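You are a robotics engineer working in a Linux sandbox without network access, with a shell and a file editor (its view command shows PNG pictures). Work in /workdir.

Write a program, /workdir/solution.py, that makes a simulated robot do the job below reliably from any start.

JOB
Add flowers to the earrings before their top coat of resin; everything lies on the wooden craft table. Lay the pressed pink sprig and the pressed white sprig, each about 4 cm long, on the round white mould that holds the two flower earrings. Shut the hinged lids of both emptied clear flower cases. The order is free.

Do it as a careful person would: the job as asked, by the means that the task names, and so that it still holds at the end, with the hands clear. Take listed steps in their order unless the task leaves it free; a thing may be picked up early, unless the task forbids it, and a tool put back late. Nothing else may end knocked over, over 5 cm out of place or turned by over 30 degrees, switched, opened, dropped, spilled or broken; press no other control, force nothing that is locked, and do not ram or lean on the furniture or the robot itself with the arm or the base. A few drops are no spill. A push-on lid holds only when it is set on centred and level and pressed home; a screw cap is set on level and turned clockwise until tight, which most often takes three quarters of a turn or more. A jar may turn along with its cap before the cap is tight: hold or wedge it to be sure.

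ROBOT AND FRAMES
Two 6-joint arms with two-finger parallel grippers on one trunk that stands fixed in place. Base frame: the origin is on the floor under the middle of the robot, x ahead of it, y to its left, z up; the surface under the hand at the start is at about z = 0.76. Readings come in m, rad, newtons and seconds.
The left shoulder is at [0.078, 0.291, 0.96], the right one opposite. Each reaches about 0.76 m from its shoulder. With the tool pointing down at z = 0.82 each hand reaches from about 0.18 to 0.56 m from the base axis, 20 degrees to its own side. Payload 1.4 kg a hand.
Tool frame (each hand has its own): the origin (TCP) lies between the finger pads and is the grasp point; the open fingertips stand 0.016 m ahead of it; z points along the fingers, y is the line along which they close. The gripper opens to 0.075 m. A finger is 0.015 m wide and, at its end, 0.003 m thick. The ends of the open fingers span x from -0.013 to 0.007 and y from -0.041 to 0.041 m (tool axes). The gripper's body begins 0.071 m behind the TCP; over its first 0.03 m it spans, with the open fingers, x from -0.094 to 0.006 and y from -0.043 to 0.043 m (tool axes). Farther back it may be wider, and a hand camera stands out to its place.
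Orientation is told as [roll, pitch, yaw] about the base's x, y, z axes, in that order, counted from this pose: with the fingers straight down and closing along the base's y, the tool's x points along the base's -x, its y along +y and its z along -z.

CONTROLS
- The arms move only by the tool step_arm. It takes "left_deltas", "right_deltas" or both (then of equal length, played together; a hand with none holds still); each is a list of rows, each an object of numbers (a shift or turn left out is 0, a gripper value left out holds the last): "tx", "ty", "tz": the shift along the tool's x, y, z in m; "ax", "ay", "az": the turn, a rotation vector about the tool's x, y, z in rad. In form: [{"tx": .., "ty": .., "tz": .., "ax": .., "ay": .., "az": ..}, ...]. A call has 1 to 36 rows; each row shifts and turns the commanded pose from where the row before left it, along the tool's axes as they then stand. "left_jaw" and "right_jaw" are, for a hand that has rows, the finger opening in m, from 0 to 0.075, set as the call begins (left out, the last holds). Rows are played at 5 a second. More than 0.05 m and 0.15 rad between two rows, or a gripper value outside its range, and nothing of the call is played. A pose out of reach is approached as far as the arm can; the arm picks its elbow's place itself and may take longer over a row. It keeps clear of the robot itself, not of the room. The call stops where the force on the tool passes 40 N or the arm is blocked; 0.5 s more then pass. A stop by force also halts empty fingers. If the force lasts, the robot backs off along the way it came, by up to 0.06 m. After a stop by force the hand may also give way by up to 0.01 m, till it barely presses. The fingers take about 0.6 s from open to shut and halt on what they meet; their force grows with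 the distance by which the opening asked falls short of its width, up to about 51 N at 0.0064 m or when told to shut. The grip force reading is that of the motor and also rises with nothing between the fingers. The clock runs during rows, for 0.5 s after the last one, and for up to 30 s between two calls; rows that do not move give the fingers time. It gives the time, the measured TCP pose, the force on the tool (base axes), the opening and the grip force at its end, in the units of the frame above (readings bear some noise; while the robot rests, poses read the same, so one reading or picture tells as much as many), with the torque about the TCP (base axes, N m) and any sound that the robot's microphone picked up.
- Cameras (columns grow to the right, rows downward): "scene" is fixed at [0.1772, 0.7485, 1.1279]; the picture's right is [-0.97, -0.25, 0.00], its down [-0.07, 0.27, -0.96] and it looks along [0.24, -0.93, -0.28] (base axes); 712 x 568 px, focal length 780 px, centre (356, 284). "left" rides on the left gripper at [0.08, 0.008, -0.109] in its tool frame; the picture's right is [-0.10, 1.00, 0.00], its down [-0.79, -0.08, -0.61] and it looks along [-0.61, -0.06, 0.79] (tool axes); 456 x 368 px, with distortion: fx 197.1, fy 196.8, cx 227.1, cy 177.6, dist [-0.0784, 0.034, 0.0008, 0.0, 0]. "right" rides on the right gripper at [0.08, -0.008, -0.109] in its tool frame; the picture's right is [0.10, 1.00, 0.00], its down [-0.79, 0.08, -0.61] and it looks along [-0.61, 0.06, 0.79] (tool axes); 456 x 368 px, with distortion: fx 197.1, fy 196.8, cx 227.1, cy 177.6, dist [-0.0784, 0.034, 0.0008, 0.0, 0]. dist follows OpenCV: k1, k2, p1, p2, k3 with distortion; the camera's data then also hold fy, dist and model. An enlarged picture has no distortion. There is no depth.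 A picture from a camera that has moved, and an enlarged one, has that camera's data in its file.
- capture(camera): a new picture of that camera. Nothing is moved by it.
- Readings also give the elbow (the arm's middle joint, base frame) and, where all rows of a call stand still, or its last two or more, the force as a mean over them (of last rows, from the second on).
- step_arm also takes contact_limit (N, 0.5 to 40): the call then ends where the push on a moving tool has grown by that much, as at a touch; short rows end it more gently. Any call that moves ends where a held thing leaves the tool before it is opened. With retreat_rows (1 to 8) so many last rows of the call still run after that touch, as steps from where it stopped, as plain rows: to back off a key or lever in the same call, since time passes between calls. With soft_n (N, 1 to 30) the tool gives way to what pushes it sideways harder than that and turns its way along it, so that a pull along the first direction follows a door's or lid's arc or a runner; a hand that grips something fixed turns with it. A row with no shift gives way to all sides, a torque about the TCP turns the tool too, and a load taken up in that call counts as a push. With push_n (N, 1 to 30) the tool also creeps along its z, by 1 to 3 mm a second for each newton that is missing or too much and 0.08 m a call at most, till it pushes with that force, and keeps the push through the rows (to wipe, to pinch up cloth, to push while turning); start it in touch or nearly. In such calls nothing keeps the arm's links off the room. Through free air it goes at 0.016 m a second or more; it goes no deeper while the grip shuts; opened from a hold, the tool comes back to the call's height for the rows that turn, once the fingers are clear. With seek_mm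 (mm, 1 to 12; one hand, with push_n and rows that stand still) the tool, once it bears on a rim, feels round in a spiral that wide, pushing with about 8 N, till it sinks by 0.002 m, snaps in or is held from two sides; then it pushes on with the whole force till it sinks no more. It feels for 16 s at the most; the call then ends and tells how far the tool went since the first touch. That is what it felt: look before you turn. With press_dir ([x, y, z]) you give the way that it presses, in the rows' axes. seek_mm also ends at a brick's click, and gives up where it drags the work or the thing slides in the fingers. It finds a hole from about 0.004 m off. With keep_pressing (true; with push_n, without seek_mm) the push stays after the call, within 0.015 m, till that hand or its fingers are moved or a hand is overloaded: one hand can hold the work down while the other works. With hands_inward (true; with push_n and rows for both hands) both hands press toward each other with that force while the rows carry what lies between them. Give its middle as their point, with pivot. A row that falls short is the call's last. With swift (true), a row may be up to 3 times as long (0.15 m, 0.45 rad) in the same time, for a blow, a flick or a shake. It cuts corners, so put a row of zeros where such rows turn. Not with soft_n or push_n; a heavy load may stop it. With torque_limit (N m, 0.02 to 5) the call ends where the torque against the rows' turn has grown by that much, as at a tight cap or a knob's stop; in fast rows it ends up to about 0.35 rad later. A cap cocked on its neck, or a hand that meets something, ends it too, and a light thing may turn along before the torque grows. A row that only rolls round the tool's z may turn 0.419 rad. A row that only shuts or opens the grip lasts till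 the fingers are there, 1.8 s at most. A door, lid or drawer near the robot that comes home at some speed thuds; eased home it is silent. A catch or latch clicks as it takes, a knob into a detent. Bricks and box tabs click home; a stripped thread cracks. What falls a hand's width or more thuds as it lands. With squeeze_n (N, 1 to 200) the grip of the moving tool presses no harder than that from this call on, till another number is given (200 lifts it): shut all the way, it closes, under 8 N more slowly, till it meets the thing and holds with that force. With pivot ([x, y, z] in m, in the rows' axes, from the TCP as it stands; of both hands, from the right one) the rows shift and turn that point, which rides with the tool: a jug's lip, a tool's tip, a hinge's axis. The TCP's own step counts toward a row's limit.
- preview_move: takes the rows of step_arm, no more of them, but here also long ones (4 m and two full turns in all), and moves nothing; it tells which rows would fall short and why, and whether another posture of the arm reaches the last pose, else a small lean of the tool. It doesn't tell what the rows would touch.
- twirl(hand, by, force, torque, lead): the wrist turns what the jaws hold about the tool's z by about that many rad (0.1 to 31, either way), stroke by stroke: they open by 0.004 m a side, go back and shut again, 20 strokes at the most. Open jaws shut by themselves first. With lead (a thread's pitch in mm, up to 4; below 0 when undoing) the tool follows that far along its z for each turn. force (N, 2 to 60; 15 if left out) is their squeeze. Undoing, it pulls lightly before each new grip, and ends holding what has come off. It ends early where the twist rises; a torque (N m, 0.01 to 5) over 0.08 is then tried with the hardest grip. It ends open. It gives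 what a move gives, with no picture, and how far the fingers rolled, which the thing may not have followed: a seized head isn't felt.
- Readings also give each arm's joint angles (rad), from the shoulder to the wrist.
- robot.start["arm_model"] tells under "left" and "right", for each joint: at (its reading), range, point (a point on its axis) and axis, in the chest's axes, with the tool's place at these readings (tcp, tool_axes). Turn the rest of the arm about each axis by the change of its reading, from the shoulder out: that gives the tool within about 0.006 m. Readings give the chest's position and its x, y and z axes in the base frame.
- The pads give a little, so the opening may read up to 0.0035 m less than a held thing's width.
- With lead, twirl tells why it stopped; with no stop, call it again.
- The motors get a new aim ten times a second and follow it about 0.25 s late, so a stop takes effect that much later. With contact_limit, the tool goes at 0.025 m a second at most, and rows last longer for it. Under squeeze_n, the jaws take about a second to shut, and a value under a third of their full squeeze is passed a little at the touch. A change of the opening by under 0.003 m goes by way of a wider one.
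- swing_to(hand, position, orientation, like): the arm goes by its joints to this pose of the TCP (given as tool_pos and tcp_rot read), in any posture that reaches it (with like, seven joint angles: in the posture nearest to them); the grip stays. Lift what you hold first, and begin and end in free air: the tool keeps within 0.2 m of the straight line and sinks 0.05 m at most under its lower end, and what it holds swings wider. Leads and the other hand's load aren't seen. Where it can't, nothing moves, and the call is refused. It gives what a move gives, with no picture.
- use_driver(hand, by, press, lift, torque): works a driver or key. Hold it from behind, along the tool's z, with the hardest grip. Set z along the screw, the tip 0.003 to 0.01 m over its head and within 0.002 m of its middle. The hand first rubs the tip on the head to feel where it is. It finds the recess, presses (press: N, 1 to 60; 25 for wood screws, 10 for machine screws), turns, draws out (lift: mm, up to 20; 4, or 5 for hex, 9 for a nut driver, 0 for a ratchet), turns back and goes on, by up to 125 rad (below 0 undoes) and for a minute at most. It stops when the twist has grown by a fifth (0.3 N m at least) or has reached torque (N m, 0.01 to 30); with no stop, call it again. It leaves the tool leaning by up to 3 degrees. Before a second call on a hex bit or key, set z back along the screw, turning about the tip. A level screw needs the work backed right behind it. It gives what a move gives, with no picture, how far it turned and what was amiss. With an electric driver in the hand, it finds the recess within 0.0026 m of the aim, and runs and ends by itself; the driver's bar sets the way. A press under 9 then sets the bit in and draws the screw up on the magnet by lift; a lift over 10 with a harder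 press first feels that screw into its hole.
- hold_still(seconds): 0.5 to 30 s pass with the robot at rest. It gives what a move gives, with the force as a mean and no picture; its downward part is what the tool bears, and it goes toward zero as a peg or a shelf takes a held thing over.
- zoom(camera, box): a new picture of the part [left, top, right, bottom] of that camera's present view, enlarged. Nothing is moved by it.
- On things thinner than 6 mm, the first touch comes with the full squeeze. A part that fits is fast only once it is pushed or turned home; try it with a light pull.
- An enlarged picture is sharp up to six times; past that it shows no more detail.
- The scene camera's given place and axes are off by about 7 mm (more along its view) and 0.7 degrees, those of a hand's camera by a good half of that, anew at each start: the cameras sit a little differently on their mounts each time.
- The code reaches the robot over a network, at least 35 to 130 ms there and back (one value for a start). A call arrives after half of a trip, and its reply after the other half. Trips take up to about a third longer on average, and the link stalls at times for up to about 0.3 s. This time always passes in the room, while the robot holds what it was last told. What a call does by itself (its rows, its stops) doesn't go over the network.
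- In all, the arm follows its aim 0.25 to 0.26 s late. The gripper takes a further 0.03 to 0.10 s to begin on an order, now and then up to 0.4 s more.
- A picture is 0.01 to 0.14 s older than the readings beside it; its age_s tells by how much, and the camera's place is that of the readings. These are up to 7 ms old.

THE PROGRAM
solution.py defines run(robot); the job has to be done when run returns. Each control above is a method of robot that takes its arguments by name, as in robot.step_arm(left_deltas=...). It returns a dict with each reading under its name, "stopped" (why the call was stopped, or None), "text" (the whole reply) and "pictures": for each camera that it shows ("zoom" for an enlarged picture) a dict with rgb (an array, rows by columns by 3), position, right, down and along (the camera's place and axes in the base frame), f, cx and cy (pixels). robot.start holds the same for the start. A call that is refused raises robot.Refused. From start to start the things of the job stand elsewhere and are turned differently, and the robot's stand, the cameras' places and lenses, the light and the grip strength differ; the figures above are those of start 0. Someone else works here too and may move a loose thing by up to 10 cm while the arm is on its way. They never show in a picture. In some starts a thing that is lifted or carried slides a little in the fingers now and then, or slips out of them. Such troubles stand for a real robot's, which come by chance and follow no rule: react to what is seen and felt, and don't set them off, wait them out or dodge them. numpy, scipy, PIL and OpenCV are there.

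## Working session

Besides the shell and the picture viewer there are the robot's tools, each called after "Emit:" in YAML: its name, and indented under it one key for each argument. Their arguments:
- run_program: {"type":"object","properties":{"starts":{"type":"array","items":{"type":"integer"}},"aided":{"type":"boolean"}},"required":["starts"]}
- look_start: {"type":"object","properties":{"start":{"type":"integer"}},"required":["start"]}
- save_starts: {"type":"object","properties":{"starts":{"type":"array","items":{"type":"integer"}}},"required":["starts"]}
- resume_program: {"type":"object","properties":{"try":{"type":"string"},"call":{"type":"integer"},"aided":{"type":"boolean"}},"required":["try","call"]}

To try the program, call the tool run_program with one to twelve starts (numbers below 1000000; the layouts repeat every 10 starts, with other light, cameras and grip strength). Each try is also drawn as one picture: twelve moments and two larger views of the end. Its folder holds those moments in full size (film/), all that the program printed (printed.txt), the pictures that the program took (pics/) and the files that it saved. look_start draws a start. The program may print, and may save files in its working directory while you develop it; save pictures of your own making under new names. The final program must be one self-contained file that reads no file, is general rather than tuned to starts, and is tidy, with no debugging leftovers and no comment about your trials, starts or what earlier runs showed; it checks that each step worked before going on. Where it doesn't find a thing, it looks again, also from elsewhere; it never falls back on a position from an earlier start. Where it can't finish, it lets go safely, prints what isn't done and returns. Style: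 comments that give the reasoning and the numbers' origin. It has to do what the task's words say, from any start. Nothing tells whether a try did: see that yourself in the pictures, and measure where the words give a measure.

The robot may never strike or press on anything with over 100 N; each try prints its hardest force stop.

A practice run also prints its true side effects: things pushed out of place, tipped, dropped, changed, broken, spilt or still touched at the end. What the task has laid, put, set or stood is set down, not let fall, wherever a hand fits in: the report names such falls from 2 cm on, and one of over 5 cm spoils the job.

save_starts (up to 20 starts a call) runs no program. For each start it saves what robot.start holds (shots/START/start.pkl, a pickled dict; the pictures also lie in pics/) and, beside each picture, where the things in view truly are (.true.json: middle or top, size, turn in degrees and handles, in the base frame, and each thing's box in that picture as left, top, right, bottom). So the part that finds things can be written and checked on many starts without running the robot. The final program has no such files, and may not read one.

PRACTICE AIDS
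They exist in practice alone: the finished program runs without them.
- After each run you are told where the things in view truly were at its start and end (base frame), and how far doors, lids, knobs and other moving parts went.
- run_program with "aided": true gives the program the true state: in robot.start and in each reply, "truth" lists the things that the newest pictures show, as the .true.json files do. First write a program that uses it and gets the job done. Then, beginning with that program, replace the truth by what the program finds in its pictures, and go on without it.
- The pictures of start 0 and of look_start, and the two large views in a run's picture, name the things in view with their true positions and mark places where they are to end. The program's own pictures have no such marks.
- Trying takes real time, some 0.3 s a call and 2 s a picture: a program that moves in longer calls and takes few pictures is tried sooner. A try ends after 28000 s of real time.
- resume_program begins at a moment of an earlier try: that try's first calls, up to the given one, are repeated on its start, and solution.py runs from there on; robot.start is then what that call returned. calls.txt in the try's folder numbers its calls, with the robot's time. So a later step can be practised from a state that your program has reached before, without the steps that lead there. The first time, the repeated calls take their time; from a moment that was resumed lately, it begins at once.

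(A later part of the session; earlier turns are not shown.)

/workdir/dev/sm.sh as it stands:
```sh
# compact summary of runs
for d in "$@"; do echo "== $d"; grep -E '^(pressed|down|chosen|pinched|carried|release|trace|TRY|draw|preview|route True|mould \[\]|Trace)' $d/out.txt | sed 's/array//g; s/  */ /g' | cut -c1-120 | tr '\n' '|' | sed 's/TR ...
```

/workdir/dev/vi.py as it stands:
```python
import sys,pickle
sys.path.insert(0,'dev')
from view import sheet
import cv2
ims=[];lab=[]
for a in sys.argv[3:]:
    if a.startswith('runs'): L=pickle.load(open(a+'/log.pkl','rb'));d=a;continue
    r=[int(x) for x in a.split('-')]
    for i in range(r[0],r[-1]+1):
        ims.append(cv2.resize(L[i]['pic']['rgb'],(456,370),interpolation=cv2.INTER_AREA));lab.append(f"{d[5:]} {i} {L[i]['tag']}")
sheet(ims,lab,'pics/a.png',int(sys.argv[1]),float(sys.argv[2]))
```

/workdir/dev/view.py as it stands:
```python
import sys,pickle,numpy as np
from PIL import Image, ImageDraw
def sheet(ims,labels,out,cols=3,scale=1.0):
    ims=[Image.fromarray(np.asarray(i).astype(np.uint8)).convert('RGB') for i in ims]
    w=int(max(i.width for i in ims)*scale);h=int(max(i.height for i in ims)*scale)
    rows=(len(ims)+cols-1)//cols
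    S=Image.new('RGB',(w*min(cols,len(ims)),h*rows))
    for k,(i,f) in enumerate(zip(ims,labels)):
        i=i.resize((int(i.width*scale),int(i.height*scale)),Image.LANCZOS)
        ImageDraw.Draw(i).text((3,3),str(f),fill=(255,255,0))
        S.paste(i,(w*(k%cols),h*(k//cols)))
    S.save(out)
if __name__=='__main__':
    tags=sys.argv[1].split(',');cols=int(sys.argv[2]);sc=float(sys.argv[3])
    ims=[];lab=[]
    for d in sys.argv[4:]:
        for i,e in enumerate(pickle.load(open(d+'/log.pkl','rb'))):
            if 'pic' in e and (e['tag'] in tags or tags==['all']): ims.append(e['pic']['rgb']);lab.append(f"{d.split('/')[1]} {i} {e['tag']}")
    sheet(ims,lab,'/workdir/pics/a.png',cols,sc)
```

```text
truly, parts that move: pink flower case lid turns from 0 (shut) to 125 (open) degrees: 110 at the start, -0 to 110 on the way, -0 at the end; white flower case lid turns from 0 (shut) to 125 (open) degrees: 110 at the start, -0 to 110 on the way, -0 at the end; tweezer leaf turns from 0 (shut) to 5 (open) degrees: -0 at the start, -0 to -0 on the way, -0 at the end; sixty second key slides from 0 (shut) to 2 (open) mm: -0 at the start, -0 to -0 on the way, -0 at the end; two minute key slides from 0 (shut) to 2 (open) mm: -0 at the start, -0 to -0 on the way, -0 at the end; lamp drawer slides from 0 (shut) to 125 (open) mm: 0 at the start, 0 to 0 on the way, 0 at the end; stop key slides from 0 (shut) to 2 (open) mm: -0 at the start, -0 to -0 on the way, -0 at the end
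Done.

start 564: the program ran to its end; ended at 165 s after 126 calls; force stops 0; side effects: none; picture: runs/024_start564/film.png
truly, at the start (base frame, m): pressed sprig middle [0.43, -0.211, 0.761], turned -176.0 degrees; round silicone mould middle [0.5, -0.3, 0.765], turned -90.0 degrees; pressed sprig middle [0.224, -0.187, 0.761], turned -177.0 degrees; pink flower case lid middle [0.49, 0.105, 0.803], turned to 110.0 degrees (shut 0.0, open 125.0); white flower case lid middle [0.485, 0.205, 0.803], turned to 110.0 degrees (shut 0.0, open 125.0); pink flower case middle [0.45, 0.105, 0.767], turned -90.0 degrees; white flower case middle [0.445, 0.205, 0.767], turned -90.0 degrees; tweezers middle [0.47, -0.078, 0.764], turned 7.0 degrees; tweezer leaf middle [0.461, -0.074, 0.764], turned to -0.0 degrees (shut 0.0, open 5.0); flower dish middle [0.455, -0.005, 0.767], turned -90.0 degrees; agate palette middle [0.507, -0.219, 0.763], turned -90.0 degrees; teardrop mould middle [0.48, 0.31, 0.764], turned -90.0 degrees; flower earring middle [0.505, -0.282, 0.769], turned -90.0 degrees; flower earring middle [0.502, -0.318, 0.769], turned -90.0 degrees; nozzle collar middle [0.565, -0.301, 0.779], turned 48.0 degrees; silicone spatula middle [0.581, 0.317, 0.764], turned -20.0 degrees
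truly, at the end (base frame, m): pressed sprig middle [0.503, -0.313, 0.772], turned -178.0 degrees; round silicone mould middle [0.5, -0.3, 0.765], turned -90.0 degrees; pressed sprig middle [0.504, -0.285, 0.772], turned 170.0 degrees; pink flower case lid middle [0.442, 0.105, 0.775], turned to -0.0 degrees (shut 0.0, open 125.0); white flower case lid middle [0.439, 0.205, 0.775], turned to -0.0 degrees (shut 0.0, open 125.0); teardrop mould middle [0.48, 0.31, 0.764], turned -90.0 degrees; white flower case middle [0.44, 0.205, 0.767], turned -90.0 degrees; flower earring middle [0.502, -0.318, 0.769], turned -90.0 degrees; flower earring middle [0.505, -0.282, 0.769], turned -90.0 degrees; pointed cap middle [0.47, -0.465, 0.784], turned -90.0 degrees; agate palette middle [0.507, -0.219, 0.763], turned -90.0 degrees; pink flower case middle [0.443, 0.105, 0.767], turned -90.0 degrees; silicone spatula middle [0.581, 0.317, 0.764], turned -20.0 degrees; nozzle collar middle [0.565, -0.301, 0.779], turned 48.0 degrees; tweezers middle [0.47, -0.078, 0.764], turned 7.0 degrees; tweezer leaf middle [0.461, -0.074, 0.764], turned to -0.0 degrees (shut 0.0, open 5.0)
truly, parts that move: pink flower case lid turns from 0 (shut) to 125 (open) degrees: 110 at the start, -0 to 110 on the way, -0 at the end; white flower case lid turns from 0 (shut) to 125 (open) degrees: 110 at the start, -0 to 110 on the way, -0 at the end; tweezer leaf turns from 0 (shut) to 5 (open) degrees: -0 at the start, -0 to -0 on the way, -0 at the end; thirty second key slides from 0 (shut) to 2 (open) mm: -0 at the start, -0 to -0 on the way, -0 at the end; lamp drawer slides from 0 (shut) to 125 (open) mm: 0 at the start, 0 to 0 on the way, 0 at the end; sixty second key slides from 0 (shut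) to 2 (open) mm: -0 at the start, -0 to -0 on the way, -0 at the end; two minute key slides from 0 (shut) to 2 (open) mm: -0 at the start, -0 to -0 on the way, -0 at the end; stop key slides from 0 (shut) to 2 (open) mm: -0 at the start, -0 to -0 on the way, -0 at the end
Done.

start 516: the program ran to its end; ended at 213 s after 153 calls; force stops 0; side effects: none; picture: runs/024_start516/film.png
truly, at the start (base frame, m): pressed sprig middle [0.297, -0.184, 0.761], turned 72.0 degrees; round silicone mould middle [0.55, -0.3, 0.765], turned -90.0 degrees; pressed sprig middle [0.378, -0.285, 0.761], turned -101.0 degrees; pink flower case lid middle [0.54, 0.105, 0.803], turned to 110.0 degrees (shut 0.0, open 125.0); white flower case lid middle [0.535, 0.205, 0.803], turned to 110.0 degrees (shut 0.0, open 125.0); tweezers middle [0.52, -0.078, 0.764], turned 7.0 degrees; tweezer leaf middle [0.511, -0.074, 0.764], turned to -0.0 degrees (shut 0.0, open 5.0); flower dish middle [0.505, -0.005, 0.767], turned -90.0 degrees; pink flower case middle [0.5, 0.105, 0.767], turned -90.0 degrees; white flower case middle [0.495, 0.205, 0.767], turned -90.0 degrees; agate palette middle [0.557, -0.219, 0.763], turned -90.0 degrees; flower earring middle [0.555, -0.282, 0.769], turned -90.0 degrees; flower earring middle [0.552, -0.318, 0.769], turned -90.0 degrees; teardrop mould middle [0.53, 0.31, 0.764], turned -90.0 degrees; nozzle collar middle [0.615, -0.301, 0.779], turned 48.0 degrees
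truly, at the end (base frame, m): pressed sprig middle [0.542, -0.295, 0.772], turned 106.0 degrees; round silicone mould middle [0.55, -0.3, 0.765], turned -89.0 degrees; pressed sprig middle [0.557, -0.296, 0.772], turned -78.0 degrees; pink flower case lid middle [0.495, 0.105, 0.775], turned to -0.0 degrees (shut 0.0, open 125.0); white flower case lid middle [0.49, 0.205, 0.775], turned to -0.0 degrees (shut 0.0, open 125.0); white flower case middle [0.491, 0.205, 0.767], turned -90.0 degrees; teardrop mould middle [0.53, 0.31, 0.764], turned -90.0 degrees; flower earring middle [0.551, -0.318, 0.769], turned -89.0 degrees; flower earring middle [0.554, -0.282, 0.769], turned -90.0 degrees; pointed cap middle [0.52, -0.465, 0.784], turned -90.0 degrees; agate palette middle [0.557, -0.219, 0.763], turned -90.0 degrees; pink flower case middle [0.496, 0.105, 0.767], turned -89.0 degrees; tweezers middle [0.52, -0.078, 0.764], turned 7.0 degrees; nozzle collar middle [0.615, -0.301, 0.779], turned 48.0 degrees; tweezer leaf middle [0.511, -0.074, 0.764], turned to -0.0 degrees (shut 0.0, open 5.0); finished ring middle [0.515, -0.557, 0.765], turned -70.0 degrees
truly, parts that move: pink flower case lid turns from 0 (shut) to 125 (open) degrees: 110 at the start, -0 to 110 on the way, -0 at the end; white flower case lid turns from 0 (shut) to 125 (open) degrees: 110 at the start, -0 to 110 on the way, -0 at the end; tweezer leaf turns from 0 (shut) to 5 (open) degrees: -0 at the start, -0 to -0 on the way, -0 at the end; sixty second key slides from 0 (shut) to 2 (open) mm: -0 at the start, -0 to -0 on the way, -0 at the end; two minute key slides from 0 (shut) to 2 (open) mm: -0 at the start, -0 to -0 on the way, -0 at the end; stop key slides from 0 (shut) to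 2 (open) mm: -0 at the start, -0 to -0 on the way, -0 at the end; lamp drawer slides from 0 (shut) to 125 (open) mm: 0 at the start, 0 to 0 on the way, 0 at the end; thirty second key slides from 0 (shut) to 2 (open) mm: -0 at the start, -0 to -0 on the way, -0 at the end
Done.

start 544: the program ran to its end; ended at 164 s after 126 calls; force stops 0; side effects: none; picture: runs/024_start544/film.png
truly, at the start (base frame, m): pressed sprig middle [0.43, -0.211, 0.761], turned -176.0 degrees; round silicone mould middle [0.5, -0.3, 0.765], turned -90.0 degrees; pressed sprig middle [0.224, -0.187, 0.761], turned -177.0 degrees; pink flower case lid middle [0.49, 0.105, 0.803], turned to 110.0 degrees (shut 0.0, open 125.0); white flower case lid middle [0.485, 0.205, 0.803], turned to 110.0 degrees (shut 0.0, open 125.0); tweezers middle [0.47, -0.078, 0.764], turned 7.0 degrees; tweezer leaf middle [0.461, -0.074, 0.764], turned to -0.0 degrees (shut 0.0, open 5.0); agate palette middle [0.507, -0.219, 0.763], turned -90.0 degrees; flower dish middle [0.455, -0.005, 0.767], turned -90.0 degrees; flower earring middle [0.505, -0.282, 0.769], turned -90.0 degrees; flower earring middle [0.502, -0.318, 0.769], turned -90.0 degrees; white flower case middle [0.445, 0.205, 0.767], turned -90.0 degrees; pink flower case middle [0.45, 0.105, 0.767], turned -90.0 degrees; nozzle collar middle [0.565, -0.301, 0.779], turned 48.0 degrees; teardrop mould middle [0.48, 0.31, 0.764], turned -90.0 degrees; stir stick middle [0.66, -0.055, 0.762], turned 6.0 degrees
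truly, at the end (base frame, m): pressed sprig middle [0.496, -0.282, 0.772], turned -158.0 degrees; round silicone mould middle [0.5, -0.3, 0.765], turned -90.0 degrees; pressed sprig middle [0.501, -0.312, 0.772], turned -143.0 degrees; pink flower case lid middle [0.443, 0.104, 0.775], turned to -0.0 degrees (shut 0.0, open 125.0); white flower case lid middle [0.44, 0.205, 0.775], turned to -0.0 degrees (shut 0.0, open 125.0); teardrop mould middle [0.48, 0.31, 0.764], turned -90.0 degrees; white flower case middle [0.441, 0.205, 0.767], turned -90.0 degrees; flower earring middle [0.502, -0.318, 0.769], turned -90.0 degrees; flower earring middle [0.505, -0.282, 0.769], turned -90.0 degrees; pointed cap middle [0.47, -0.465, 0.784], turned -90.0 degrees; agate palette middle [0.507, -0.219, 0.763], turned -90.0 degrees; pink flower case middle [0.444, 0.104, 0.767], turned -90.0 degrees; silicone spatula middle [0.581, 0.317, 0.764], turned -20.0 degrees; nozzle collar middle [0.565, -0.301, 0.779], turned 48.0 degrees; tweezers middle [0.47, -0.078, 0.764], turned 7.0 degrees; tweezer leaf middle [0.461, -0.074, 0.764], turned to -0.0 degrees (shut 0.0, open 5.0)
truly, parts that move: pink flower case lid turns from 0 (shut) to 125 (open) degrees: 110 at the start, -0 to 110 on the way, -0 at the end; white flower case lid turns from 0 (shut) to 125 (open) degrees: 110 at the start, -0 to 110 on the way, -0 at the end; tweezer leaf turns from 0 (shut) to 5 (open) degrees: -0 at the start, -0 to -0 on the way, -0 at the end; lamp drawer slides from 0 (shut) to 125 (open) mm: 0 at the start, 0 to 0 on the way, 0 at the end; two minute key slides from 0 (shut) to 2 (open) mm: -0 at the start, -0 to -0 on the way, -0 at the end; stop key slides from 0 (shut) to 2 (open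) mm: -0 at the start, -0 to -0 on the way, -0 at the end
Done.

start 504: the program ran to its end; ended at 194 s after 151 calls; force stops 0; side effects: none; picture: runs/024_start504/film.png
truly, at the start (base frame, m): pressed sprig middle [0.43, -0.211, 0.761], turned -176.0 degrees; round silicone mould middle [0.5, -0.3, 0.765], turned -90.0 degrees; pressed sprig middle [0.224, -0.187, 0.761], turned -177.0 degrees; pink flower case lid middle [0.49, 0.105, 0.803], turned to 110.0 degrees (shut 0.0, open 125.0); white flower case lid middle [0.485, 0.205, 0.803], turned to 110.0 degrees (shut 0.0, open 125.0); pink flower case middle [0.45, 0.105, 0.767], turned -90.0 degrees; white flower case middle [0.445, 0.205, 0.767], turned -90.0 degrees; pointed cap middle [0.47, -0.465, 0.784], turned -90.0 degrees; flower dish middle [0.455, -0.005, 0.767], turned -90.0 degrees; teardrop mould middle [0.48, 0.31, 0.764], turned -90.0 degrees; trinket dish middle [0.465, -0.575, 0.767], turned -90.0 degrees; finished ring middle [0.464, -0.592, 0.765], turned -10.0 degrees; tweezer leaf middle [0.461, -0.074, 0.764], turned to -0.0 degrees (shut 0.0, open 5.0); tweezers middle [0.47, -0.078, 0.764], turned 7.0 degrees; flower earring middle [0.502, -0.318, 0.769], turned -90.0 degrees; torch button middle [0.422, -0.685, 0.773], slid to -0.0 (shut 0.0, open 0.002)
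truly, at the end (base frame, m): pressed sprig middle [0.503, -0.314, 0.772], turned -177.0 degrees; round silicone mould middle [0.5, -0.3, 0.765], turned -90.0 degrees; pressed sprig middle [0.51, -0.286, 0.772], turned 158.0 degrees; pink flower case lid middle [0.445, 0.105, 0.775], turned to -0.0 degrees (shut 0.0, open 125.0); white flower case lid middle [0.439, 0.204, 0.775], turned to -0.0 degrees (shut 0.0, open 125.0); teardrop mould middle [0.48, 0.31, 0.764], turned -90.0 degrees; white flower case middle [0.44, 0.204, 0.767], turned -90.0 degrees; flower earring middle [0.502, -0.318, 0.769], turned -90.0 degrees; flower earring middle [0.505, -0.282, 0.769], turned -90.0 degrees; pointed cap middle [0.47, -0.465, 0.784], turned -90.0 degrees; agate palette middle [0.507, -0.219, 0.763], turned -90.0 degrees; pink flower case middle [0.446, 0.105, 0.767], turned -90.0 degrees; silicone spatula middle [0.581, 0.317, 0.764], turned -20.0 degrees; nozzle collar middle [0.565, -0.301, 0.779], turned 48.0 degrees; tweezers middle [0.47, -0.078, 0.764], turned 7.0 degrees; tweezer leaf middle [0.461, -0.074, 0.764], turned to -0.0 degrees (shut 0.0, open 5.0)
truly, parts that move: pink flower case lid turns from 0 (shut) to 125 (open) degrees: 110 at the start, -0 to 110 on the way, -0 at the end; white flower case lid turns from 0 (shut) to 125 (open) degrees: 110 at the start, 0 to 110 on the way, -0 at the end; tweezer leaf turns from 0 (shut) to 5 (open) degrees: -0 at the start, -0 to -0 on the way, -0 at the end; torch button slides from 0 (shut) to 2 (open) mm: -0 at the start, -0 to -0 on the way, -0 at the end; thirty second key slides from 0 (shut) to 2 (open) mm: -0 at the start, -0 to -0 on the way, -0 at the end; sixty second key slides from 0 (shut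) to 2 (open) mm: -0 at the start, -0 to -0 on the way, -0 at the end; two minute key slides from 0 (shut) to 2 (open) mm: -0 at the start, -0 to -0 on the way, -0 at the end; stop key slides from 0 (shut) to 2 (open) mm: -0 at the start, -0 to -0 on the way, -0 at the end
Done.

start 538: the program ran to its end; ended at 172 s after 129 calls; force stops 0; side effects: none; picture: runs/024_start538/film.png
truly, at the start (base frame, m): pressed sprig middle [0.306, -0.152, 0.761], turned 121.0 degrees; round silicone mould middle [0.5, -0.3, 0.765], turned -90.0 degrees; pressed sprig middle [0.374, -0.134, 0.761], turned 153.0 degrees; pink flower case lid middle [0.49, 0.105, 0.803], turned to 110.0 degrees (shut 0.0, open 125.0); white flower case lid middle [0.485, 0.205, 0.803], turned to 110.0 degrees (shut 0.0, open 125.0); white flower case middle [0.445, 0.205, 0.767], turned -90.0 degrees; pink flower case middle [0.45, 0.105, 0.767], turned -90.0 degrees; tweezer leaf middle [0.461, -0.074, 0.764], turned to -0.0 degrees (shut 0.0, open 5.0); tweezers middle [0.47, -0.078, 0.764], turned 7.0 degrees; flower dish middle [0.455, -0.005, 0.767], turned -90.0 degrees; teardrop mould middle [0.48, 0.31, 0.764], turned -90.0 degrees; agate palette middle [0.507, -0.219, 0.763], turned -90.0 degrees; silicone spatula middle [0.581, 0.317, 0.764], turned -20.0 degrees; flower earring middle [0.505, -0.282, 0.769], turned -90.0 degrees; thirty second key middle [0.698, 0.132, 0.847], slid to -0.0 (shut 0.0, open 0.002); sixty second key middle [0.698, 0.109, 0.847], slid to -0.0 (shut 0.0, open 0.002)
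truly, at the end (base frame, m): pressed sprig middle [0.495, -0.293, 0.772], turned 84.0 degrees; round silicone mould middle [0.5, -0.3, 0.765], turned -90.0 degrees; pressed sprig middle [0.514, -0.301, 0.772], turned -102.0 degrees; pink flower case lid middle [0.443, 0.104, 0.775], turned to -0.0 degrees (shut 0.0, open 125.0); white flower case lid middle [0.439, 0.205, 0.775], turned to -0.0 degrees (shut 0.0, open 125.0); white flower case middle [0.44, 0.205, 0.767], turned -90.0 degrees; teardrop mould middle [0.48, 0.31, 0.764], turned -90.0 degrees; flower earring middle [0.502, -0.318, 0.769], turned -90.0 degrees; pointed cap middle [0.47, -0.465, 0.784], turned -90.0 degrees; flower earring middle [0.505, -0.282, 0.769], turned -90.0 degrees; pink flower case middle [0.444, 0.104, 0.767], turned -90.0 degrees; agate palette middle [0.507, -0.219, 0.763], turned -90.0 degrees; silicone spatula middle [0.581, 0.317, 0.764], turned -20.0 degrees; nozzle collar middle [0.565, -0.301, 0.779], turned 48.0 degrees; finished ring middle [0.465, -0.557, 0.765], turned -70.0 degrees; tweezers middle [0.47, -0.078, 0.764], turned 7.0 degrees
truly, parts that move: pink flower case lid turns from 0 (shut) to 125 (open) degrees: 110 at the start, -0 to 110 on the way, -0 at the end; white flower case lid turns from 0 (shut) to 125 (open) degrees: 110 at the start, -0 to 110 on the way, -0 at the end; tweezer leaf turns from 0 (shut) to 5 (open) degrees: -0 at the start, -0 to -0 on the way, -0 at the end; thirty second key slides from 0 (shut) to 2 (open) mm: -0 at the start, -0 to -0 on the way, -0 at the end; sixty second key slides from 0 (shut) to 2 (open) mm: -0 at the start, -0 to -0 on the way, -0 at the end; two minute key slides from 0 (shut) to 2 (open) mm: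 -0 at the start, -0 to -0 on the way, -0 at the end; lamp drawer slides from 0 (shut) to 125 (open) mm: 0 at the start, 0 to 0 on the way, 0 at the end; stop key slides from 0 (shut) to 2 (open) mm: -0 at the start, -0 to -0 on the way, -0 at the end
Done.
```

```bash
cd /workdir; sh dev/sm.sh runs/024_start{545,509,523,516,504} | sed 's/preview[^|]*|//g' | cut -c1-230; for d in runs/024_*; do echo $d $(grep -E '^visit (white|mould)' $d/out.txt | awk '{print substr($2,1,1) $3 ":" $NF}') $(grep -E '^sprig white' $d/out.txt | awk '{print $(NF-2) "/" $NF}'); done
```

```text
== runs/024_start545
pressed True 0.0137|pressed True 0.0146|
TRY pink 0 False|chosen 0.7 wrist -83 lean 0.0|
TRY white 0 False|chosen 0.8 wrist -88 lean 0.0|down True [ 0.5 -0.6 -1. ]|pinched 0.0158 33.1 None|chosen 0.8 wrist -88 lean 0.0|carried 0.0158 33.3 None|release 33.4 [ 2.7 -0.5 1.1]|
TRY pink 1 False|chosen 0.7 wrist -84 lean 0.0|down True [-0.2 -0.2 3.2]|pinched weak 0.0126 0.7 None|
TRY pink 2 False|chosen 0.9 wrist 57 lean 0.0|down True [1.2 1.4 4.4]|pinched 0.0157 27.2 None|chosen 1.4 wrist 103 lean 0.0|carried 0.0157 27.7 None|release 27.8 [1.5 1.3 0.2]|
== runs/024_start509
pressed True 0.0142|pressed True 0.0141|
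TRY pink 0 False|chosen 0.3 wrist -40 lean 0.0|down True [ 1.7 -1.6 -0.4]|pinched 0.0158 27.5 None|chosen 0.7 wrist -76 lean 0.0|carried 0.0158 26.8 None|release 26.8 [1. 0.2 1. ]|
TRY white 0 False|chosen 0.3 wrist -36 lean 0.0|down True [ 0.5 -0.4 0.8]|pinched 0.013 0.1 stopped in row 6 (right hand): the held thing left the tool; the commanded pose is now the measured on|
TRY white 1 False|chosen 0.4 wrist -44 lean 0.0|down True [ 0.9 -1.1 0.9]|pinched 0.0156 21.4 None|chosen 1.5 wrist -103 lean 0.0|carried 0.0156 21.5 None|release 22.2 [0.4 0.4 1. ]|
== runs/024_start523
pressed True 0.0151|pressed True 0.017|
TRY pink 0 False|chosen 0.7 wrist -83 lean 0.0|down True [-0. -0. -0.5]|pinched 0.0159 20.0 None|chosen 0.0 wrist 2 lean 0.0|carried 0.0159 20.6 None|release 19.6 [ 0.9 -1.6 0.1]|
TRY white 0 False|chosen 0.7 wrist -79 lean 0.0|down True [ 0.7 0.1 -0.1]|pinched 0.0159 20.1 None|chosen 0.0 wrist -2 lean 0.0|carried 0.0159 20.8 None|release 20.3 [ 1.1 -1.5 0.6]|
TRY pink 1 False|draw [-0.01 -0.017 0. ]|chosen 0.3 wrist -30 lean 0.0|down True [ 0.2 0.1 -1.9]|
TRY pink 2 False|chosen 0.1 wrist 16 lean 0.0|down True [ 1.5 0.4 -0.1]|pinched 0.0157 20.0 None|chosen 0.3 wrist 32 lean 0.0|carried 0.0157 19.5 None|release 19.5 [-1. -2.1 0.9]|
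== runs/024_start516
pressed True 0.0142|pressed True 0.0149|
TRY pink 0 False|chosen 0.4 wrist 41 lean 0.0|down True [ 0.3 0.3 -0.4]|pinched 0.015 11.3 None|chosen 0.8 wrist 88 lean 0.0|carried 0.015 11.0 None|release 11.4 [ 0.6 0.6 -0.2]|
TRY white 0 False|chosen 0.7 wrist 78 lean 0.0|down True [ 0.6 0.8 -0.5]|pinched 0.0155 21.8 None|chosen 1.9 wrist 106 lean 0.0|carried 0.0155 21.6 None|release 22.5 [2.3 1.5 0.7]|
== runs/024_start504
pressed True 0.0145|pressed True 0.0157|
TRY pink 0 False|chosen 0.1 wrist -14 lean 0.0|down True [ 0.3 -0.3 -1.2]|pinched 0.016 21.0 None|chosen 0.0 wrist 2 lean 0.0|carried 0.016 21.1 None|release 21.0 [ 1.5 -0.3 0.7]|
TRY white 0 False|chosen 2.3 wrist -35 lean 0.0|down True [ 0.5 -0.6 -0.5]|pinched weak 0.0134 2.7 None|
TRY white 1 False|chosen 2.0 wrist -8 lean 0.0|down True [ 1.6 -0.2 -0. ]|pinched 0.0149 12.9 None|chosen 0.0 wrist -2 lean 0.0|carried 0.0149 12.7 None|release 12.5 [0.2 1.9 0.6]|
runs/024_start504 m0:0.24 m0:0.34 w0:0.22 m0:0.34 w0:0.22 w0:0.19 m0:0.34 0.046/0.115 0.053/0.123 0.05/0.135 0.054/0.078
runs/024_start509 m0:0.19 m0:0.29 w0:0.2 m0:0.29 w0:0.2 m0:0.29 0.036/0.135 0.061/0.168 0.039/0.146 0.059/0.173 0.06/0.107
runs/024_start516 m0:0.27 m0:0.34 w0:0.18 m0:0.34 0.06/0.177 0.065/0.151 0.066/0.128
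runs/024_start523 m0:0.14 m0:0.29 w0:0.19 m0:0.29 m0:0.3 m0:0.3 0.043/0.123 0.051/0.129 0.049/0.05 0.055/0.087 0.052/0.089
runs/024_start526 m0:0.15 m0:0.24 w0:0.15 m0:0.24 0.021/0.139 0.041/0.126 0.054/0.116
runs/024_start532 m0:0.17 m0:0.31 w0:0.19 m0:0.31 0.03/0.136 0.055/0.161 0.057/0.079
runs/024_start538 m0:0.39 m0:0.39 w0:0.2 m0:0.39 0.05/0.138 0.056/0.14 0.051/0.096
runs/024_start542 m0:0.23 m0:0.33 w0:0.18 m0:0.33 0.037/0.137 0.053/0.161 0.06/0.089
runs/024_start544 m0:0.29 m0:0.38 w0:0.21 m0:0.39 0.049/0.136 0.065/0.093
runs/024_start545 m0:0.28 m0:0.3 w0:0.15 m0:0.3 m0:0.3 m0:0.3 0.053/0.155 0.066/0.134 0.056/0.105 0.062/0.112 0.057/0.108
runs/024_start564 m0:0.22 m0:0.34 w0:0.2 m0:0.34 0.044/0.123 0.056/0.089
runs/024_start570 m0:0.21 m0:0.32 w0:0.13 m0:0.32 0.052/0.122 0.054/0.124 0.051/0.084
```

```bash
cd /workdir; grep -h -E '^calib' runs/024_start516/out.txt | cut -c1-170; echo; for d in runs/024_* runs/018_*; do grep -h -E '^calib' $d/out.txt | sed -E 's/\[[^]]*\]//' | tr '\n' ' '; echo; done; grep -v '  mv' runs/024_start523/out.txt | sed -n '/TRY pink 0/,$p' | cut -c1-90 | tr '\n' '|'
```

```text
calib 15 [-0.5  0.4  0.1  0.8  0.4  0.6  0.1 -1.   0.9 -1.1  0.5 -0.1] [ 0.5  0.1 -0.8  0.2] 0.45 0.67
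calib 15 [-0.4  0.4 -0.2  0.7 -1.   0.3  0.   1.8  0.8  0.5  0.3 -0.3] [-0.1 -0.4  0.1 -0.1] 0.43 0.46

calib 15  [ 0.8  0.3 -0.2  0.2] 0.42 0.65 calib 13  [ 0.5  0.3 -0.8  0.3] 0.53 0.71 
calib 15  [ 0.3 -0.1 -0.4  0.4] 0.56 0.76 calib 15  [ 0.3  0.1 -0.8 -0. ] 0.49 0.73 
calib 15  [ 0.5  0.1 -0.8  0.2] 0.45 0.67 calib 15  [-0.1 -0.4  0.1 -0.1] 0.43 0.46 
calib 14  [ 0.3  0.3 -0.5 -0.1] 0.58 0.5 calib 13  [ 0.4 -0.  -0.   0.5] 0.54 0.51 
calib 15  [-0.  -0.  -0.6  0.3] 0.45 0.64 calib 15  [ 0.7  0.1 -0.2  0.1] 0.47 0.47 
calib 15  [ 0.1 -0.3 -0.7  0.7] 0.53 0.57 calib 14  [ 0.2 -0.7  0.3  0. ] 0.54 0.72 
calib 14  [ 0.6 -0.  -0.   0.2] 0.55 0.74 calib 13  [ 0.9  0.2 -1.1  0.6] 0.49 0.58 
calib 15  [-0.3 -0.1 -0.5  0.2] 0.53 0.59 calib 15  [ 0.4 -0.4 -0.  -0. ] 0.52 0.59 
calib 15  [ 0.2 -0.1 -0.2  0.2] 0.48 0.67 calib 15  [ 0.6  0.1  0.1 -0. ] 0.46 0.62 
calib 15  [ 0.8  0.1 -0.  -0. ] 0.48 1.04 calib 14  [ 0.4 -0.1 -0.5  0.2] 0.46 0.75 
calib 15  [ 0.8  0.2 -0.7  1.1] 0.45 0.8 calib 15  [-0.2 -0.5 -0.3  0.4] 0.48 0.7 
calib 14  [ 0.4 -0.1  0.1  0. ] 0.6 0.57 calib 13  [ 0.4  0.1 -1.   0.3] 0.48 0.88 
calib 15  [ 0.7  0.8 -0.9  0. ] 0.5 0.85 calib 15  [-0.4 -0.2 -0.  -0. ] 0.43 0.83 
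calib 15  [ 0.9  0.1 -0.6  0.3] 0.49 0.69 calib 13  [ 0.2 -0.3 -1.2  0.6] 0.44 0.96 
calib 15  [ 0.4 -0.1 -0.4  0. ] 0.5 0.65 calib 15  [ 0.8  0.5 -0.3 -0.2] 0.44 0.76 
calib 15  [ 0.4  0.  -0.9  0.5] 0.49 0.68 calib 15  [-0.2 -0.2 -0.4 -0.2] 0.42 0.68 
calib 13  [ 0.1 -0.4 -0.2  0.2] 0.63 0.48 calib 14  [ 0.9  0.5 -0.5  0.3] 0.53 0.6 
calib 15  [ 0.8 -0.  -0.7  0.9] 0.44 0.7 calib 13  [ 0.1 -0.2 -0.5  0. ] 0.56 0.74 
calib 15  [ 0.1 -0.1  0.1 -0.3] 0.45 0.87 calib 15  [ 1.1  0.7 -0.8 -0.1] 0.45 0.8 
calib 15  [ 0.1  0.5 -0.2 -0.5] 0.48 0.62 calib 15  [ 0.6 -0.   0.4 -0.3] 0.41 0.59 
calib 14  [ 0.6 -0.2 -0.5  0.1] 0.47 0.46 calib 14  [ 1.   0.5 -0.3  0.3] 0.44 0.55 
calib 15  [-0.  -0.  -0.4 -0. ] 0.47 0.73 calib 13  [ 0.9  0.1 -0.1  0.4] 0.48 0.62 
TRY pink 0 False|visit pink 0 [ 0.37  -0.28   0.761] 0.23|  pic 32 look_closer|sprig pink [ 0.3706 -0.2804  0.761 ] 0.209 281 0.106|  pic 33 search|options [0.7, 0.8, 1.2, 1.4]|chosen 0.7 wrist -83 lean 0.0|  pic 34 come_down_on|sprig pink [ 0.3706 -0.2824  0.761 ] 0.265 280 0.106|down True [-0.  -0.  -0.5]|pinched 0.0159 20.0 None|options [0.0, 0.0, 0.1, 0.1]|chosen 0.0 wrist 2 lean 0.0|route False [ 0.    -0.025  0.   ]|carried 0.0159 20.6 None|  pic 35 see_mould|mould [(0.21, array([ 0.49 , -0.349,  0.771]))] 35|release 19.6 [ 0.9 -1.6  0.1]|visit mould 0 [ 0.492 -0.35   0.771] 0.29|  pic 36 see_mould|mould [(0.34, array([ 0.4916, -0.3497,  0.771 ]))] 36|  pic 37 search|  pic 38 inspect_mould|sprig pink [ 0.476  -0.3633  0.772 ] 0.232 354 0.072|TRY white 0 False|visit white 0 [ 0.25  -0.181  0.761] 0.19|  pic 39 look_closer|sprig white [ 0.2497 -0.1778  0.761 ] 0.043 314 0.123|  pic 40 search|options [0.7, 0.9, 1.2, 1.4]|chosen 0.7 wrist -79 lean 0.0|  pic 41 come_down_on|sprig white [ 0.2501 -0.1786  0.761 ] 0.051 315 0.129|down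 True [ 0.7  0.1 -0.1]|pinched 0.0159 20.1 None|options [0.0, 0.2, 0.3, 0.4]|chosen 0.0 wrist -2 lean 0.0|route False [ 0.075 -0.075  0.   ]|carried 0.0159 20.8 None|  pic 42 see_mould|mould [(0.28, array([ 0.4898, -0.35  ,  0.771 ]))] 42|release 20.3 [ 1.1 -1.5  0.6]|visit mould 0 [ 0.491 -0.349  0.771] 0.29|  pic 43 see_mould|mould [(0.34, array([ 0.4914, -0.352 ,  0.771 ]))] 43|  pic 44 search|  pic 45 inspect_mould|sprig pink [ 0.4698 -0.3948  0.772 ] 0.184 2 0.129|sprig white [ 0.4786 -0.3388  0.772 ] 0.049 353 0.05|TRY pink 1 False|  pic 46 look_closer|sprig pink [ 0.4742 -0.3972  0.761 ] 0.247 0 0.164|options []|draw [-0.01  -0.017  0.   ]|options [0.3, 0.5, 0.8, 3.9]|chosen 0.3 wrist -30 lean 0.0|  pic 47 come_down_on|sprig pink [ 0.473  -0.3972  0.761 ] 0.277 1 0.172|down True [ 0.2  0.1 -1.9]|visit mould 0 [ 0.491 -0.351  0.771] 0.3|  pic 48 see_mould|mould [(0.33, array([ 0.4912, -0.3504,  0.771 ]))] 48|  pic 49 search|  pic 50 inspect_mould|sprig pink [ 0.4608 -0.412   0.772 ] 0.214 0 0.124|sprig white [ 0.4788 -0.3376  0.772 ] 0.055 355 0.087|TRY pink 2 False|visit pink 0 [ 0.37  -0.28   0.761] 0.23|  pic 51 look_closer|  pic 52 search|visit pink 0 [ 0.464 -0.415  0.761] 0.22|  pic 53 look_closer|sprig pink [ 0.4625 -0.4154  0.761 ] 0.245 0 0.13|  pic 54 search|options [0.1, 0.7, 1.3, 2.1]|chosen 0.1 wrist 16 lean 0.0|  pic 55 come_down_on|sprig pink [ 0.4633 -0.4142  0.761 ] 0.302 0 0.163|down True [ 1.5  0.4 -0.1]|pinched 0.0157 20.0 None|options [0.3, 0.4, 0.4, 0.9]|chosen 0.3 wrist 32 lean 0.0|route False [0. 0. 0.]|carried 0.0157 19.5 None|  pic 56 see_mould|mould [(0.29, array([ 0.4895, -0.3487,  0.771 ]))] 56|release 19.5 [-1.  -2.1  0.9]|visit mould 0 [ 0.491 -0.351  0.771] 0.3|  pic 57 see_mould|mould [(0.33, array([ 0.4914, -0.3522,  0.771 ]))] 57|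  pic 58 search|  pic 59 inspect_mould|sprig pink [ 0.481  -0.3722  0.772 ] 0.215 24 0.057|sprig white [ 0.479 -0.339  0.772] 0.052 355 0.089|
```

```bash
cd /workdir; python3 dev/vi.py 3 0.9 runs/024_start523 38 40 42 45 50 59; grep -v '  mv' runs/024_start516/out.txt | sed -n '1,/TRY pink 0/p' | cut -c1-30 | tr '\n' '|'
```

```text
  pic 1 get_bearings|  pic 2 get_bearings|  pic 3 get_bearings|  pic 4 get_bearings|  pic 5 get_bearings|  pic 6 get_bearings|  pic 7 get_bearings|  pic 8 get_bearings|  pic 9 get_bearings|calib 15 [-0.5  0.4  0.1  0.8 |visit case 0 [0.505 0.106 0.76|  pic 10 look_at_case|case [0.5002 0.1095 0.76  ] [0|  pic 11 search|visit case 0 [0.488 0.209 0.76|  pic 12 look_at_case|case [0.4932 0.2102 0.76  ] [0|  pic 13 search|visit case 0 [0.561 0.234 0.76|  pic 14 look_at_case|case [0.5676 0.2369 0.76  ] [0|  pic 15 search|visit case 0 [0.556 0.202 0.76|  pic 16 look_at_case|case [0.5604 0.1921 0.76  ] [0|  pic 17 search|visit case 0 [0.569 0.097 0.76|  pic 18 look_at_case|case [0.5649 0.103  0.76  ] [0|  pic 19 search|  pic 20 search|  pic 21 search|  pic 22 search|  pic 23 search|  pic 24 search|  pic 25 search|visit case 1 [0.489 0.21  0.76|  pic 26 look_at_case|case [0.4925 0.2103 0.76  ] [0|  pic 27 search|  pic 28 look_at_case|case [0.4942 0.2105 0.76  ] [0|  pic 29 fold_lid|case [0.4937 0.2114 0.76  ] [0|pressed True 0.0142|  pic 30 look_at_case|case [0.4886 0.2086 0.76  ] [0|  pic 31 look_at_case|case [0.4994 0.1078 0.76  ] [0|  pic 32 fold_lid|case [0.4994 0.1108 0.76  ] [0|pressed True 0.0149|  pic 33 look_at_case|case [0.4948 0.1075 0.76  ] [0|  pic 34 get_bearings|  pic 35 get_bearings|  pic 36 get_bearings|  pic 37 get_bearings|  pic 38 get_bearings|  pic 39 get_bearings|  pic 40 get_bearings|  pic 41 get_bearings|  pic 42 get_bearings|calib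 15 [-0.4  0.4 -0.2  0.7 |visit mould 0 [ 0.553 -0.309  |  pic 43 see_mould|mould [(0.34, array([ 0.5539, |  pic 44 search|  pic 45 inspect_mould|TRY pink 0 False|
```

View /workdir/pics/a.png

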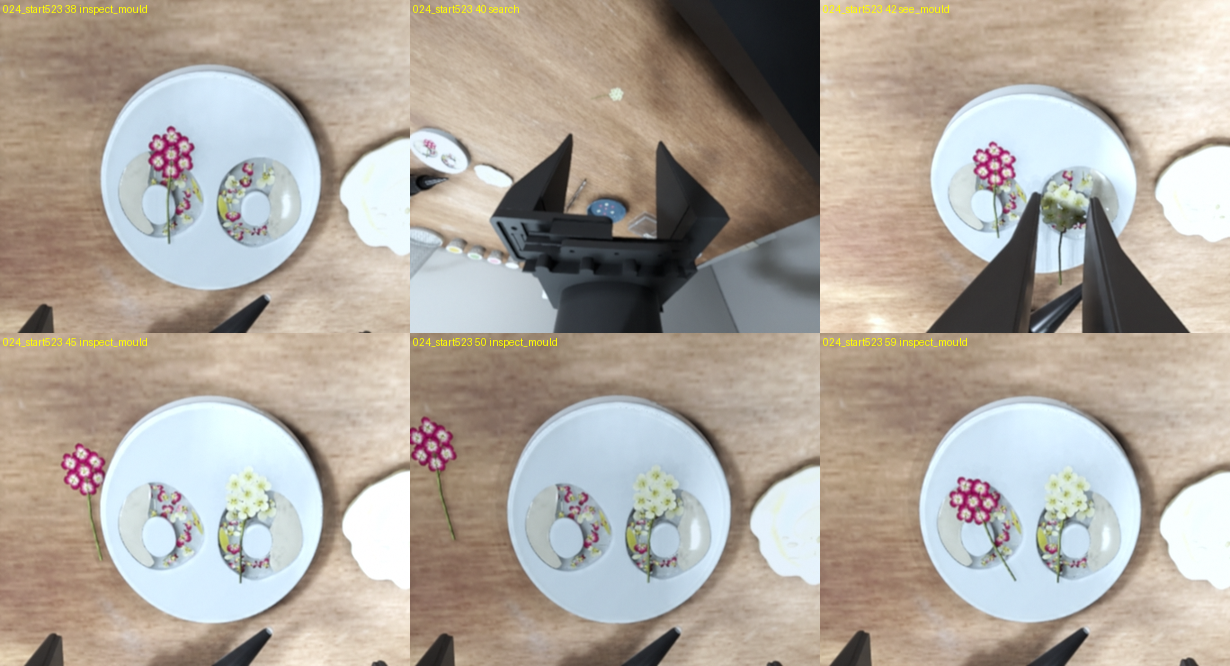

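```bash
cd /workdir; sed -n '/pic 42 /,/pic 43 /p' runs/024_start523/out.txt | cut -c1-200; echo; grep -E '^case' runs/024_start516/out.txt | cut -c1-170; ls runs/024_start523/film
```

```text
  pic 42 see_mould
mould [(0.28, array([ 0.4898, -0.35  ,  0.771 ]))] 42
  mv ease_to r 156.4 tip [ 0.4804 -0.3368  0.036 ] lag [ 1.5 -2.3  8.3] [-0.1 -0.7 -0.5] F [0.8, -0.5, 1.7] w 0.0159 19.9  
  mv ease_to r 157.8 tip [ 0.4797 -0.3371  0.0306] lag [ 0.8 -2.6  9.9] [-0.1 -0.7 -0.5] F [1.1, 0.1, 1.6] w 0.0159 19.7  
  mv ease_to r 159.2 tip [ 0.4796 -0.3368  0.0216] lag [ 0.7 -2.2  7.9] [-0.2 -0.7 -0.3] F [0.5, -0.1, 1.6] w 0.0159 19.8  
  mv ease_to r 160.6 tip [ 0.4808 -0.3363  0.015 ] lag [ 1.9 -1.7  8.3] [-0.2 -0.8 -0.2] F [0.1, 0.4, 1.4] w 0.0159 20.5  
  mv ease_to r 161.6 tip [ 0.4798 -0.3362  0.0116] lag [ 1.  -1.6  7.8] [-0.2 -0.7 -0.2] F [1.5, 0.0, 1.5] w 0.0159 20.3  
release 20.3 [ 1.1 -1.5  0.6]
  mv let_go r 162.9 tip [ 0.4801 -0.3359  0.0108] lag [ 1.3 -1.4  7.1] [-0.1 -0.7 -0. ] F [1.1, -0.19, 1.81] w 0.0238 0.1  
  mv rise r 164.9 tip [ 0.4776 -0.3368  0.0941] lag [-2.2 -1.  -5.9] [ 0.2  1.  -0.1] F [7.4, -0.4, 0.0] w 0.0238 0.0  
visit mould 0 [ 0.491 -0.349  0.771] 0.29
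  mv hover r 166.4 tip [ 0.4914 -0.3492  0.1047] lag [-0.1  0.1  5. ] [-0.2 -0.6  0.1] F [-6.9, 0.5, -0.3] w 0.0747 0.1  
  pic 43 see_mould

case [0.5002 0.1095 0.76  ] [0.95 0.97 0.99 0.96 0.97 0.92 0.98 0.99] [(0.78, 0.5, 110), (0.16, -179.5, 105)]
case [0.4932 0.2102 0.76  ] [0.92 0.97 0.98 0.93 0.95 0.93 0.99 0.99] [(0.23, 0.3, 103), (0.13, -179.7, 44)]
case [0.5676 0.2369 0.76  ] [0.23 0.13 0.11 0.31 0.23 0.18 0.08 0.27] [(0.16, -39.5, 73), (0.21, 140.5, 114)]
case [0.5604 0.1921 0.76  ] [0.89 0.15 0.04 0.22 0.82 0.14 0.05 0.2 ] [(0.18, -91.3, 24), (0.21, 88.7, 113)]
case [0.5649 0.103  0.76  ] [0.19 0.14 0.38 0.19 0.25 0.13 0.5  0.2 ] [(0.18, 53.5, 13), (0.14, -126.5, 51)]
case [0.4925 0.2103 0.76  ] [0.92 0.97 0.99 0.94 0.95 0.95 0.98 0.99] [(0.66, 0.3, 109), (0.11, -179.7, 44)]
case [0.4942 0.2105 0.76  ] [0.92 0.96 0.97 0.93 0.94 0.92 1.   0.98] [(0.63, 0.4, 110), (0.12, -179.6, 47)]
case [0.4937 0.2114 0.76  ] [0.94 0.98 0.96 0.96 0.98 0.98 0.95 0.96] [(0.91, 0.4, 110), (0.11, -179.6, 68)]
case [0.4886 0.2086 0.76  ] [0.9  0.76 0.99 0.83 0.97 0.98 0.99 0.99] [(0.11, 0.4, 56), (0.11, -179.6, 107)]
case [0.4994 0.1078 0.76  ] [0.96 0.97 0.99 0.97 0.97 0.92 0.99 0.99] [(0.77, 0.2, 109), (0.13, -179.8, 37)]
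case [0.4994 0.1108 0.76  ] [0.94 0.97 0.96 0.95 0.99 0.99 0.94 0.96] [(0.87, 0.4, 110), (0.12, -179.6, 66)]
case [0.4948 0.1075 0.76  ] [0.92 0.61 0.98 0.94 0.97 0.96 0.96 1.  ] [(0.18, 0.9, 59), (0.24, -179.1, 108)]
00_0s.png
01_30s.png
02_44s.png
03_64s.png
04_75s.png
05_96s.png
06_108s.png
07_130s.png
08_144s.png
09_175s.png
10_195s.png
11_229s.png
```

```bash
cd /workdir; python3 dev/vi.py 3 1.0 runs/024_start516 10 12 26 29 30 33; for d in runs/024_* runs/018_* runs/016_*; do echo $d $(grep -E '^case' $d/out.txt | sed -E 's/.*\[\(([0-9.]+), [-0-9.]+, ([0-9]+)\), \(([0-9.]+).*/\1,\3/' ); done | cut -c6-200
```

```text
024_start504 0.74,0.14 0.71,0.15 0.92,0.14 0.84,0.11 0.18,0.11 0.77,0.18 0.67,0.09 0.18,0.2
024_start509 0.64,0.13 0.79,0.12 0.46,0.12 0.81,0.11 0.08,0.14 0.73,0.15 0.9,0.14 0.13,0.21
024_start516 0.78,0.16 0.23,0.13 0.16,0.21 0.18,0.21 0.18,0.14 0.66,0.11 0.63,0.12 0.91,0.11 0.11,0.11 0.77,0.13 0.87,0.12 0.18,0.24
024_start523 0.95,0.11 0.75,0.1 0.93,0.12 0.98,0.09 0.12,0.15 0.76,0.12 0.71,0.08 0.14,0.2
024_start526 0.76,0.14 0.9,0.12 0.76,0.12 0.86,0.1 0.08,0.11 0.72,0.13 0.86,0.13 0.14,0.23
024_start532 0.82,0.18 0.95,0.16 0.82,0.16 0.87,0.1 0.14,0.12 0.83,0.17 0.68,0.09 0.18,0.18
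024_start538 0.83,0.18 0.93,0.13 0.8,0.14 0.91,0.11 0.11,0.1 0.84,0.14 0.64,0.1 0.19,0.19
024_start542 0.82,0.18 0.96,0.13 0.87,0.12 0.87,0.09 0.08,0.11 0.84,0.15 0.71,0.09 0.15,0.15
024_start544 0.69,0.16 0.88,0.18 0.9,0.16 0.76,0.1 0.16,0.13 0.72,0.17 0.62,0.08 0.19,0.21
024_start545 0.54,0.15 0.91,0.11 0.46,0.12 0.87,0.11 0.1,0.12 0.71,0.14 0.89,0.14 0.15,0.19
024_start564 0.76,0.18 0.92,0.16 0.93,0.16 0.9,0.1 0.13,0.13 0.82,0.17 0.69,0.11 0.17,0.18
024_start570 0.82,0.15 0.93,0.11 0.89,0.11 0.85,0.09 0.07,0.11 0.84,0.12 0.75,0.09 0.11,0.18
018_start10049 0.53,0.13 0.7,0.11 0.43,0.11 0.88,0.09 0.08,0.11 0.73,0.14 0.86,0.11 0.1,0.18
018_start1040 0.75,0.13 0.9,0.13 0.85,0.13 0.6,0.11 0.12,0.14 0.76,0.15 0.48,0.08 0.15,0.2
018_start2041 0.83,0.14 0.39,0.15 0.3,0.14 0.8,0.1 0.09,0.13 0.8,0.14 0.68,0.09 0.14,0.18
018_start3042 0.8,0.16 0.94,0.16 0.95,0.14 0.85,0.1 0.09,0.11 0.81,0.15 0.66,0.09 0.16,0.16
018_start4043 0.96,0.13 0.74,0.11 0.93,0.14 0.92,0.09 0.16,0.15 0.73,0.15 0.68,0.09 0.18,0.23
018_start5044 0.78,0.18 0.88,0.15 0.77,0.14 0.81,0.11 0.14,0.12 0.78,0.16 0.7,0.09 0.19,0.14
018_start6045 0.6,0.15 0.55,0.12 0.45,0.12 0.63,0.09 0.1,0.15 0.75,0.13 0.86,0.12 0.15,0.22
018_start7046 0.75,0.14 0.88,0.11 0.84,0.1 0.88,0.11 0.07,0.13 0.76,0.12 0.94,0.11 0.14,0.22
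018_start8047 0.9,0.18 0.89,0.16 0.82,0.15 0.92,0.1 0.1,0.11 0.92,0.18 0.63,0.12 0.12,0.17
018_start9048 0.82,0.19 0.91,0.13 0.92,0.12 0.8,0.11 0.1,0.13 0.83,0.19 0.67,0.1 0.14,0.13
016_start30 0.81,0.13 0.92,0.11 0.86,0.11 0.95,0.11 0.08,0.1 0.84,0.16 0.67,0.09 0.13,0.19
016_start31 0.86,0.07 0.63,0.14 0.56,0.13 0.84,0.11 0.1,0.14 0.85,0.08 0.68,0.1 0.16,0.09
016_start32 0.81,0.13 0.93,0.15 0.81,0.12 0.85,0.1 0.11,0.13 0.84,0.12 0.69,0.09 0.19,0.17
016_start33 0.67,0.14 0.88,0.14 0.89,0.15 0.82,0.13 0.16,0.16 0.68,0.15 0.71,0.08 0.15,0.2
016_start34 0.7,0.17 0.86,0.18 0.87,0.16 0.86,0.1 0.15,0.1 0.72,0.14 0.44,0.11 0.18,0.19
016_start35 0.72,0.12 0.49,0.12 0.24,0.12 0.89,0.09 0.1,0.1 0.83,0.14 0.9,0.11 0.13,0.17
016_start36 0.72,0.13 0.32,0.11 0.88,0.11 0.93,0.11 0.08,0.08 0.74,0.13 0.94,0.12 0.14,0.21
016_start37 0.86,0.2 0.94,0.15 0.94,0.16 0.86,0.12 0.16,0.11 0.87,0.17 0.69,0.11 0.17,0.18
016_start38 0.79,0.12 0.91,0.12 0.91,0.12 0.8,0.1 0.1,0.11 0.8,0.15 0.62,0.09 0.13,0.2
016_start39 0.59,0.13 0.54,0.12 0.33,0.11 0.75,0.1 0.08,0.13 0.69,0.16 0.9,0.13 0.12,0.18
```

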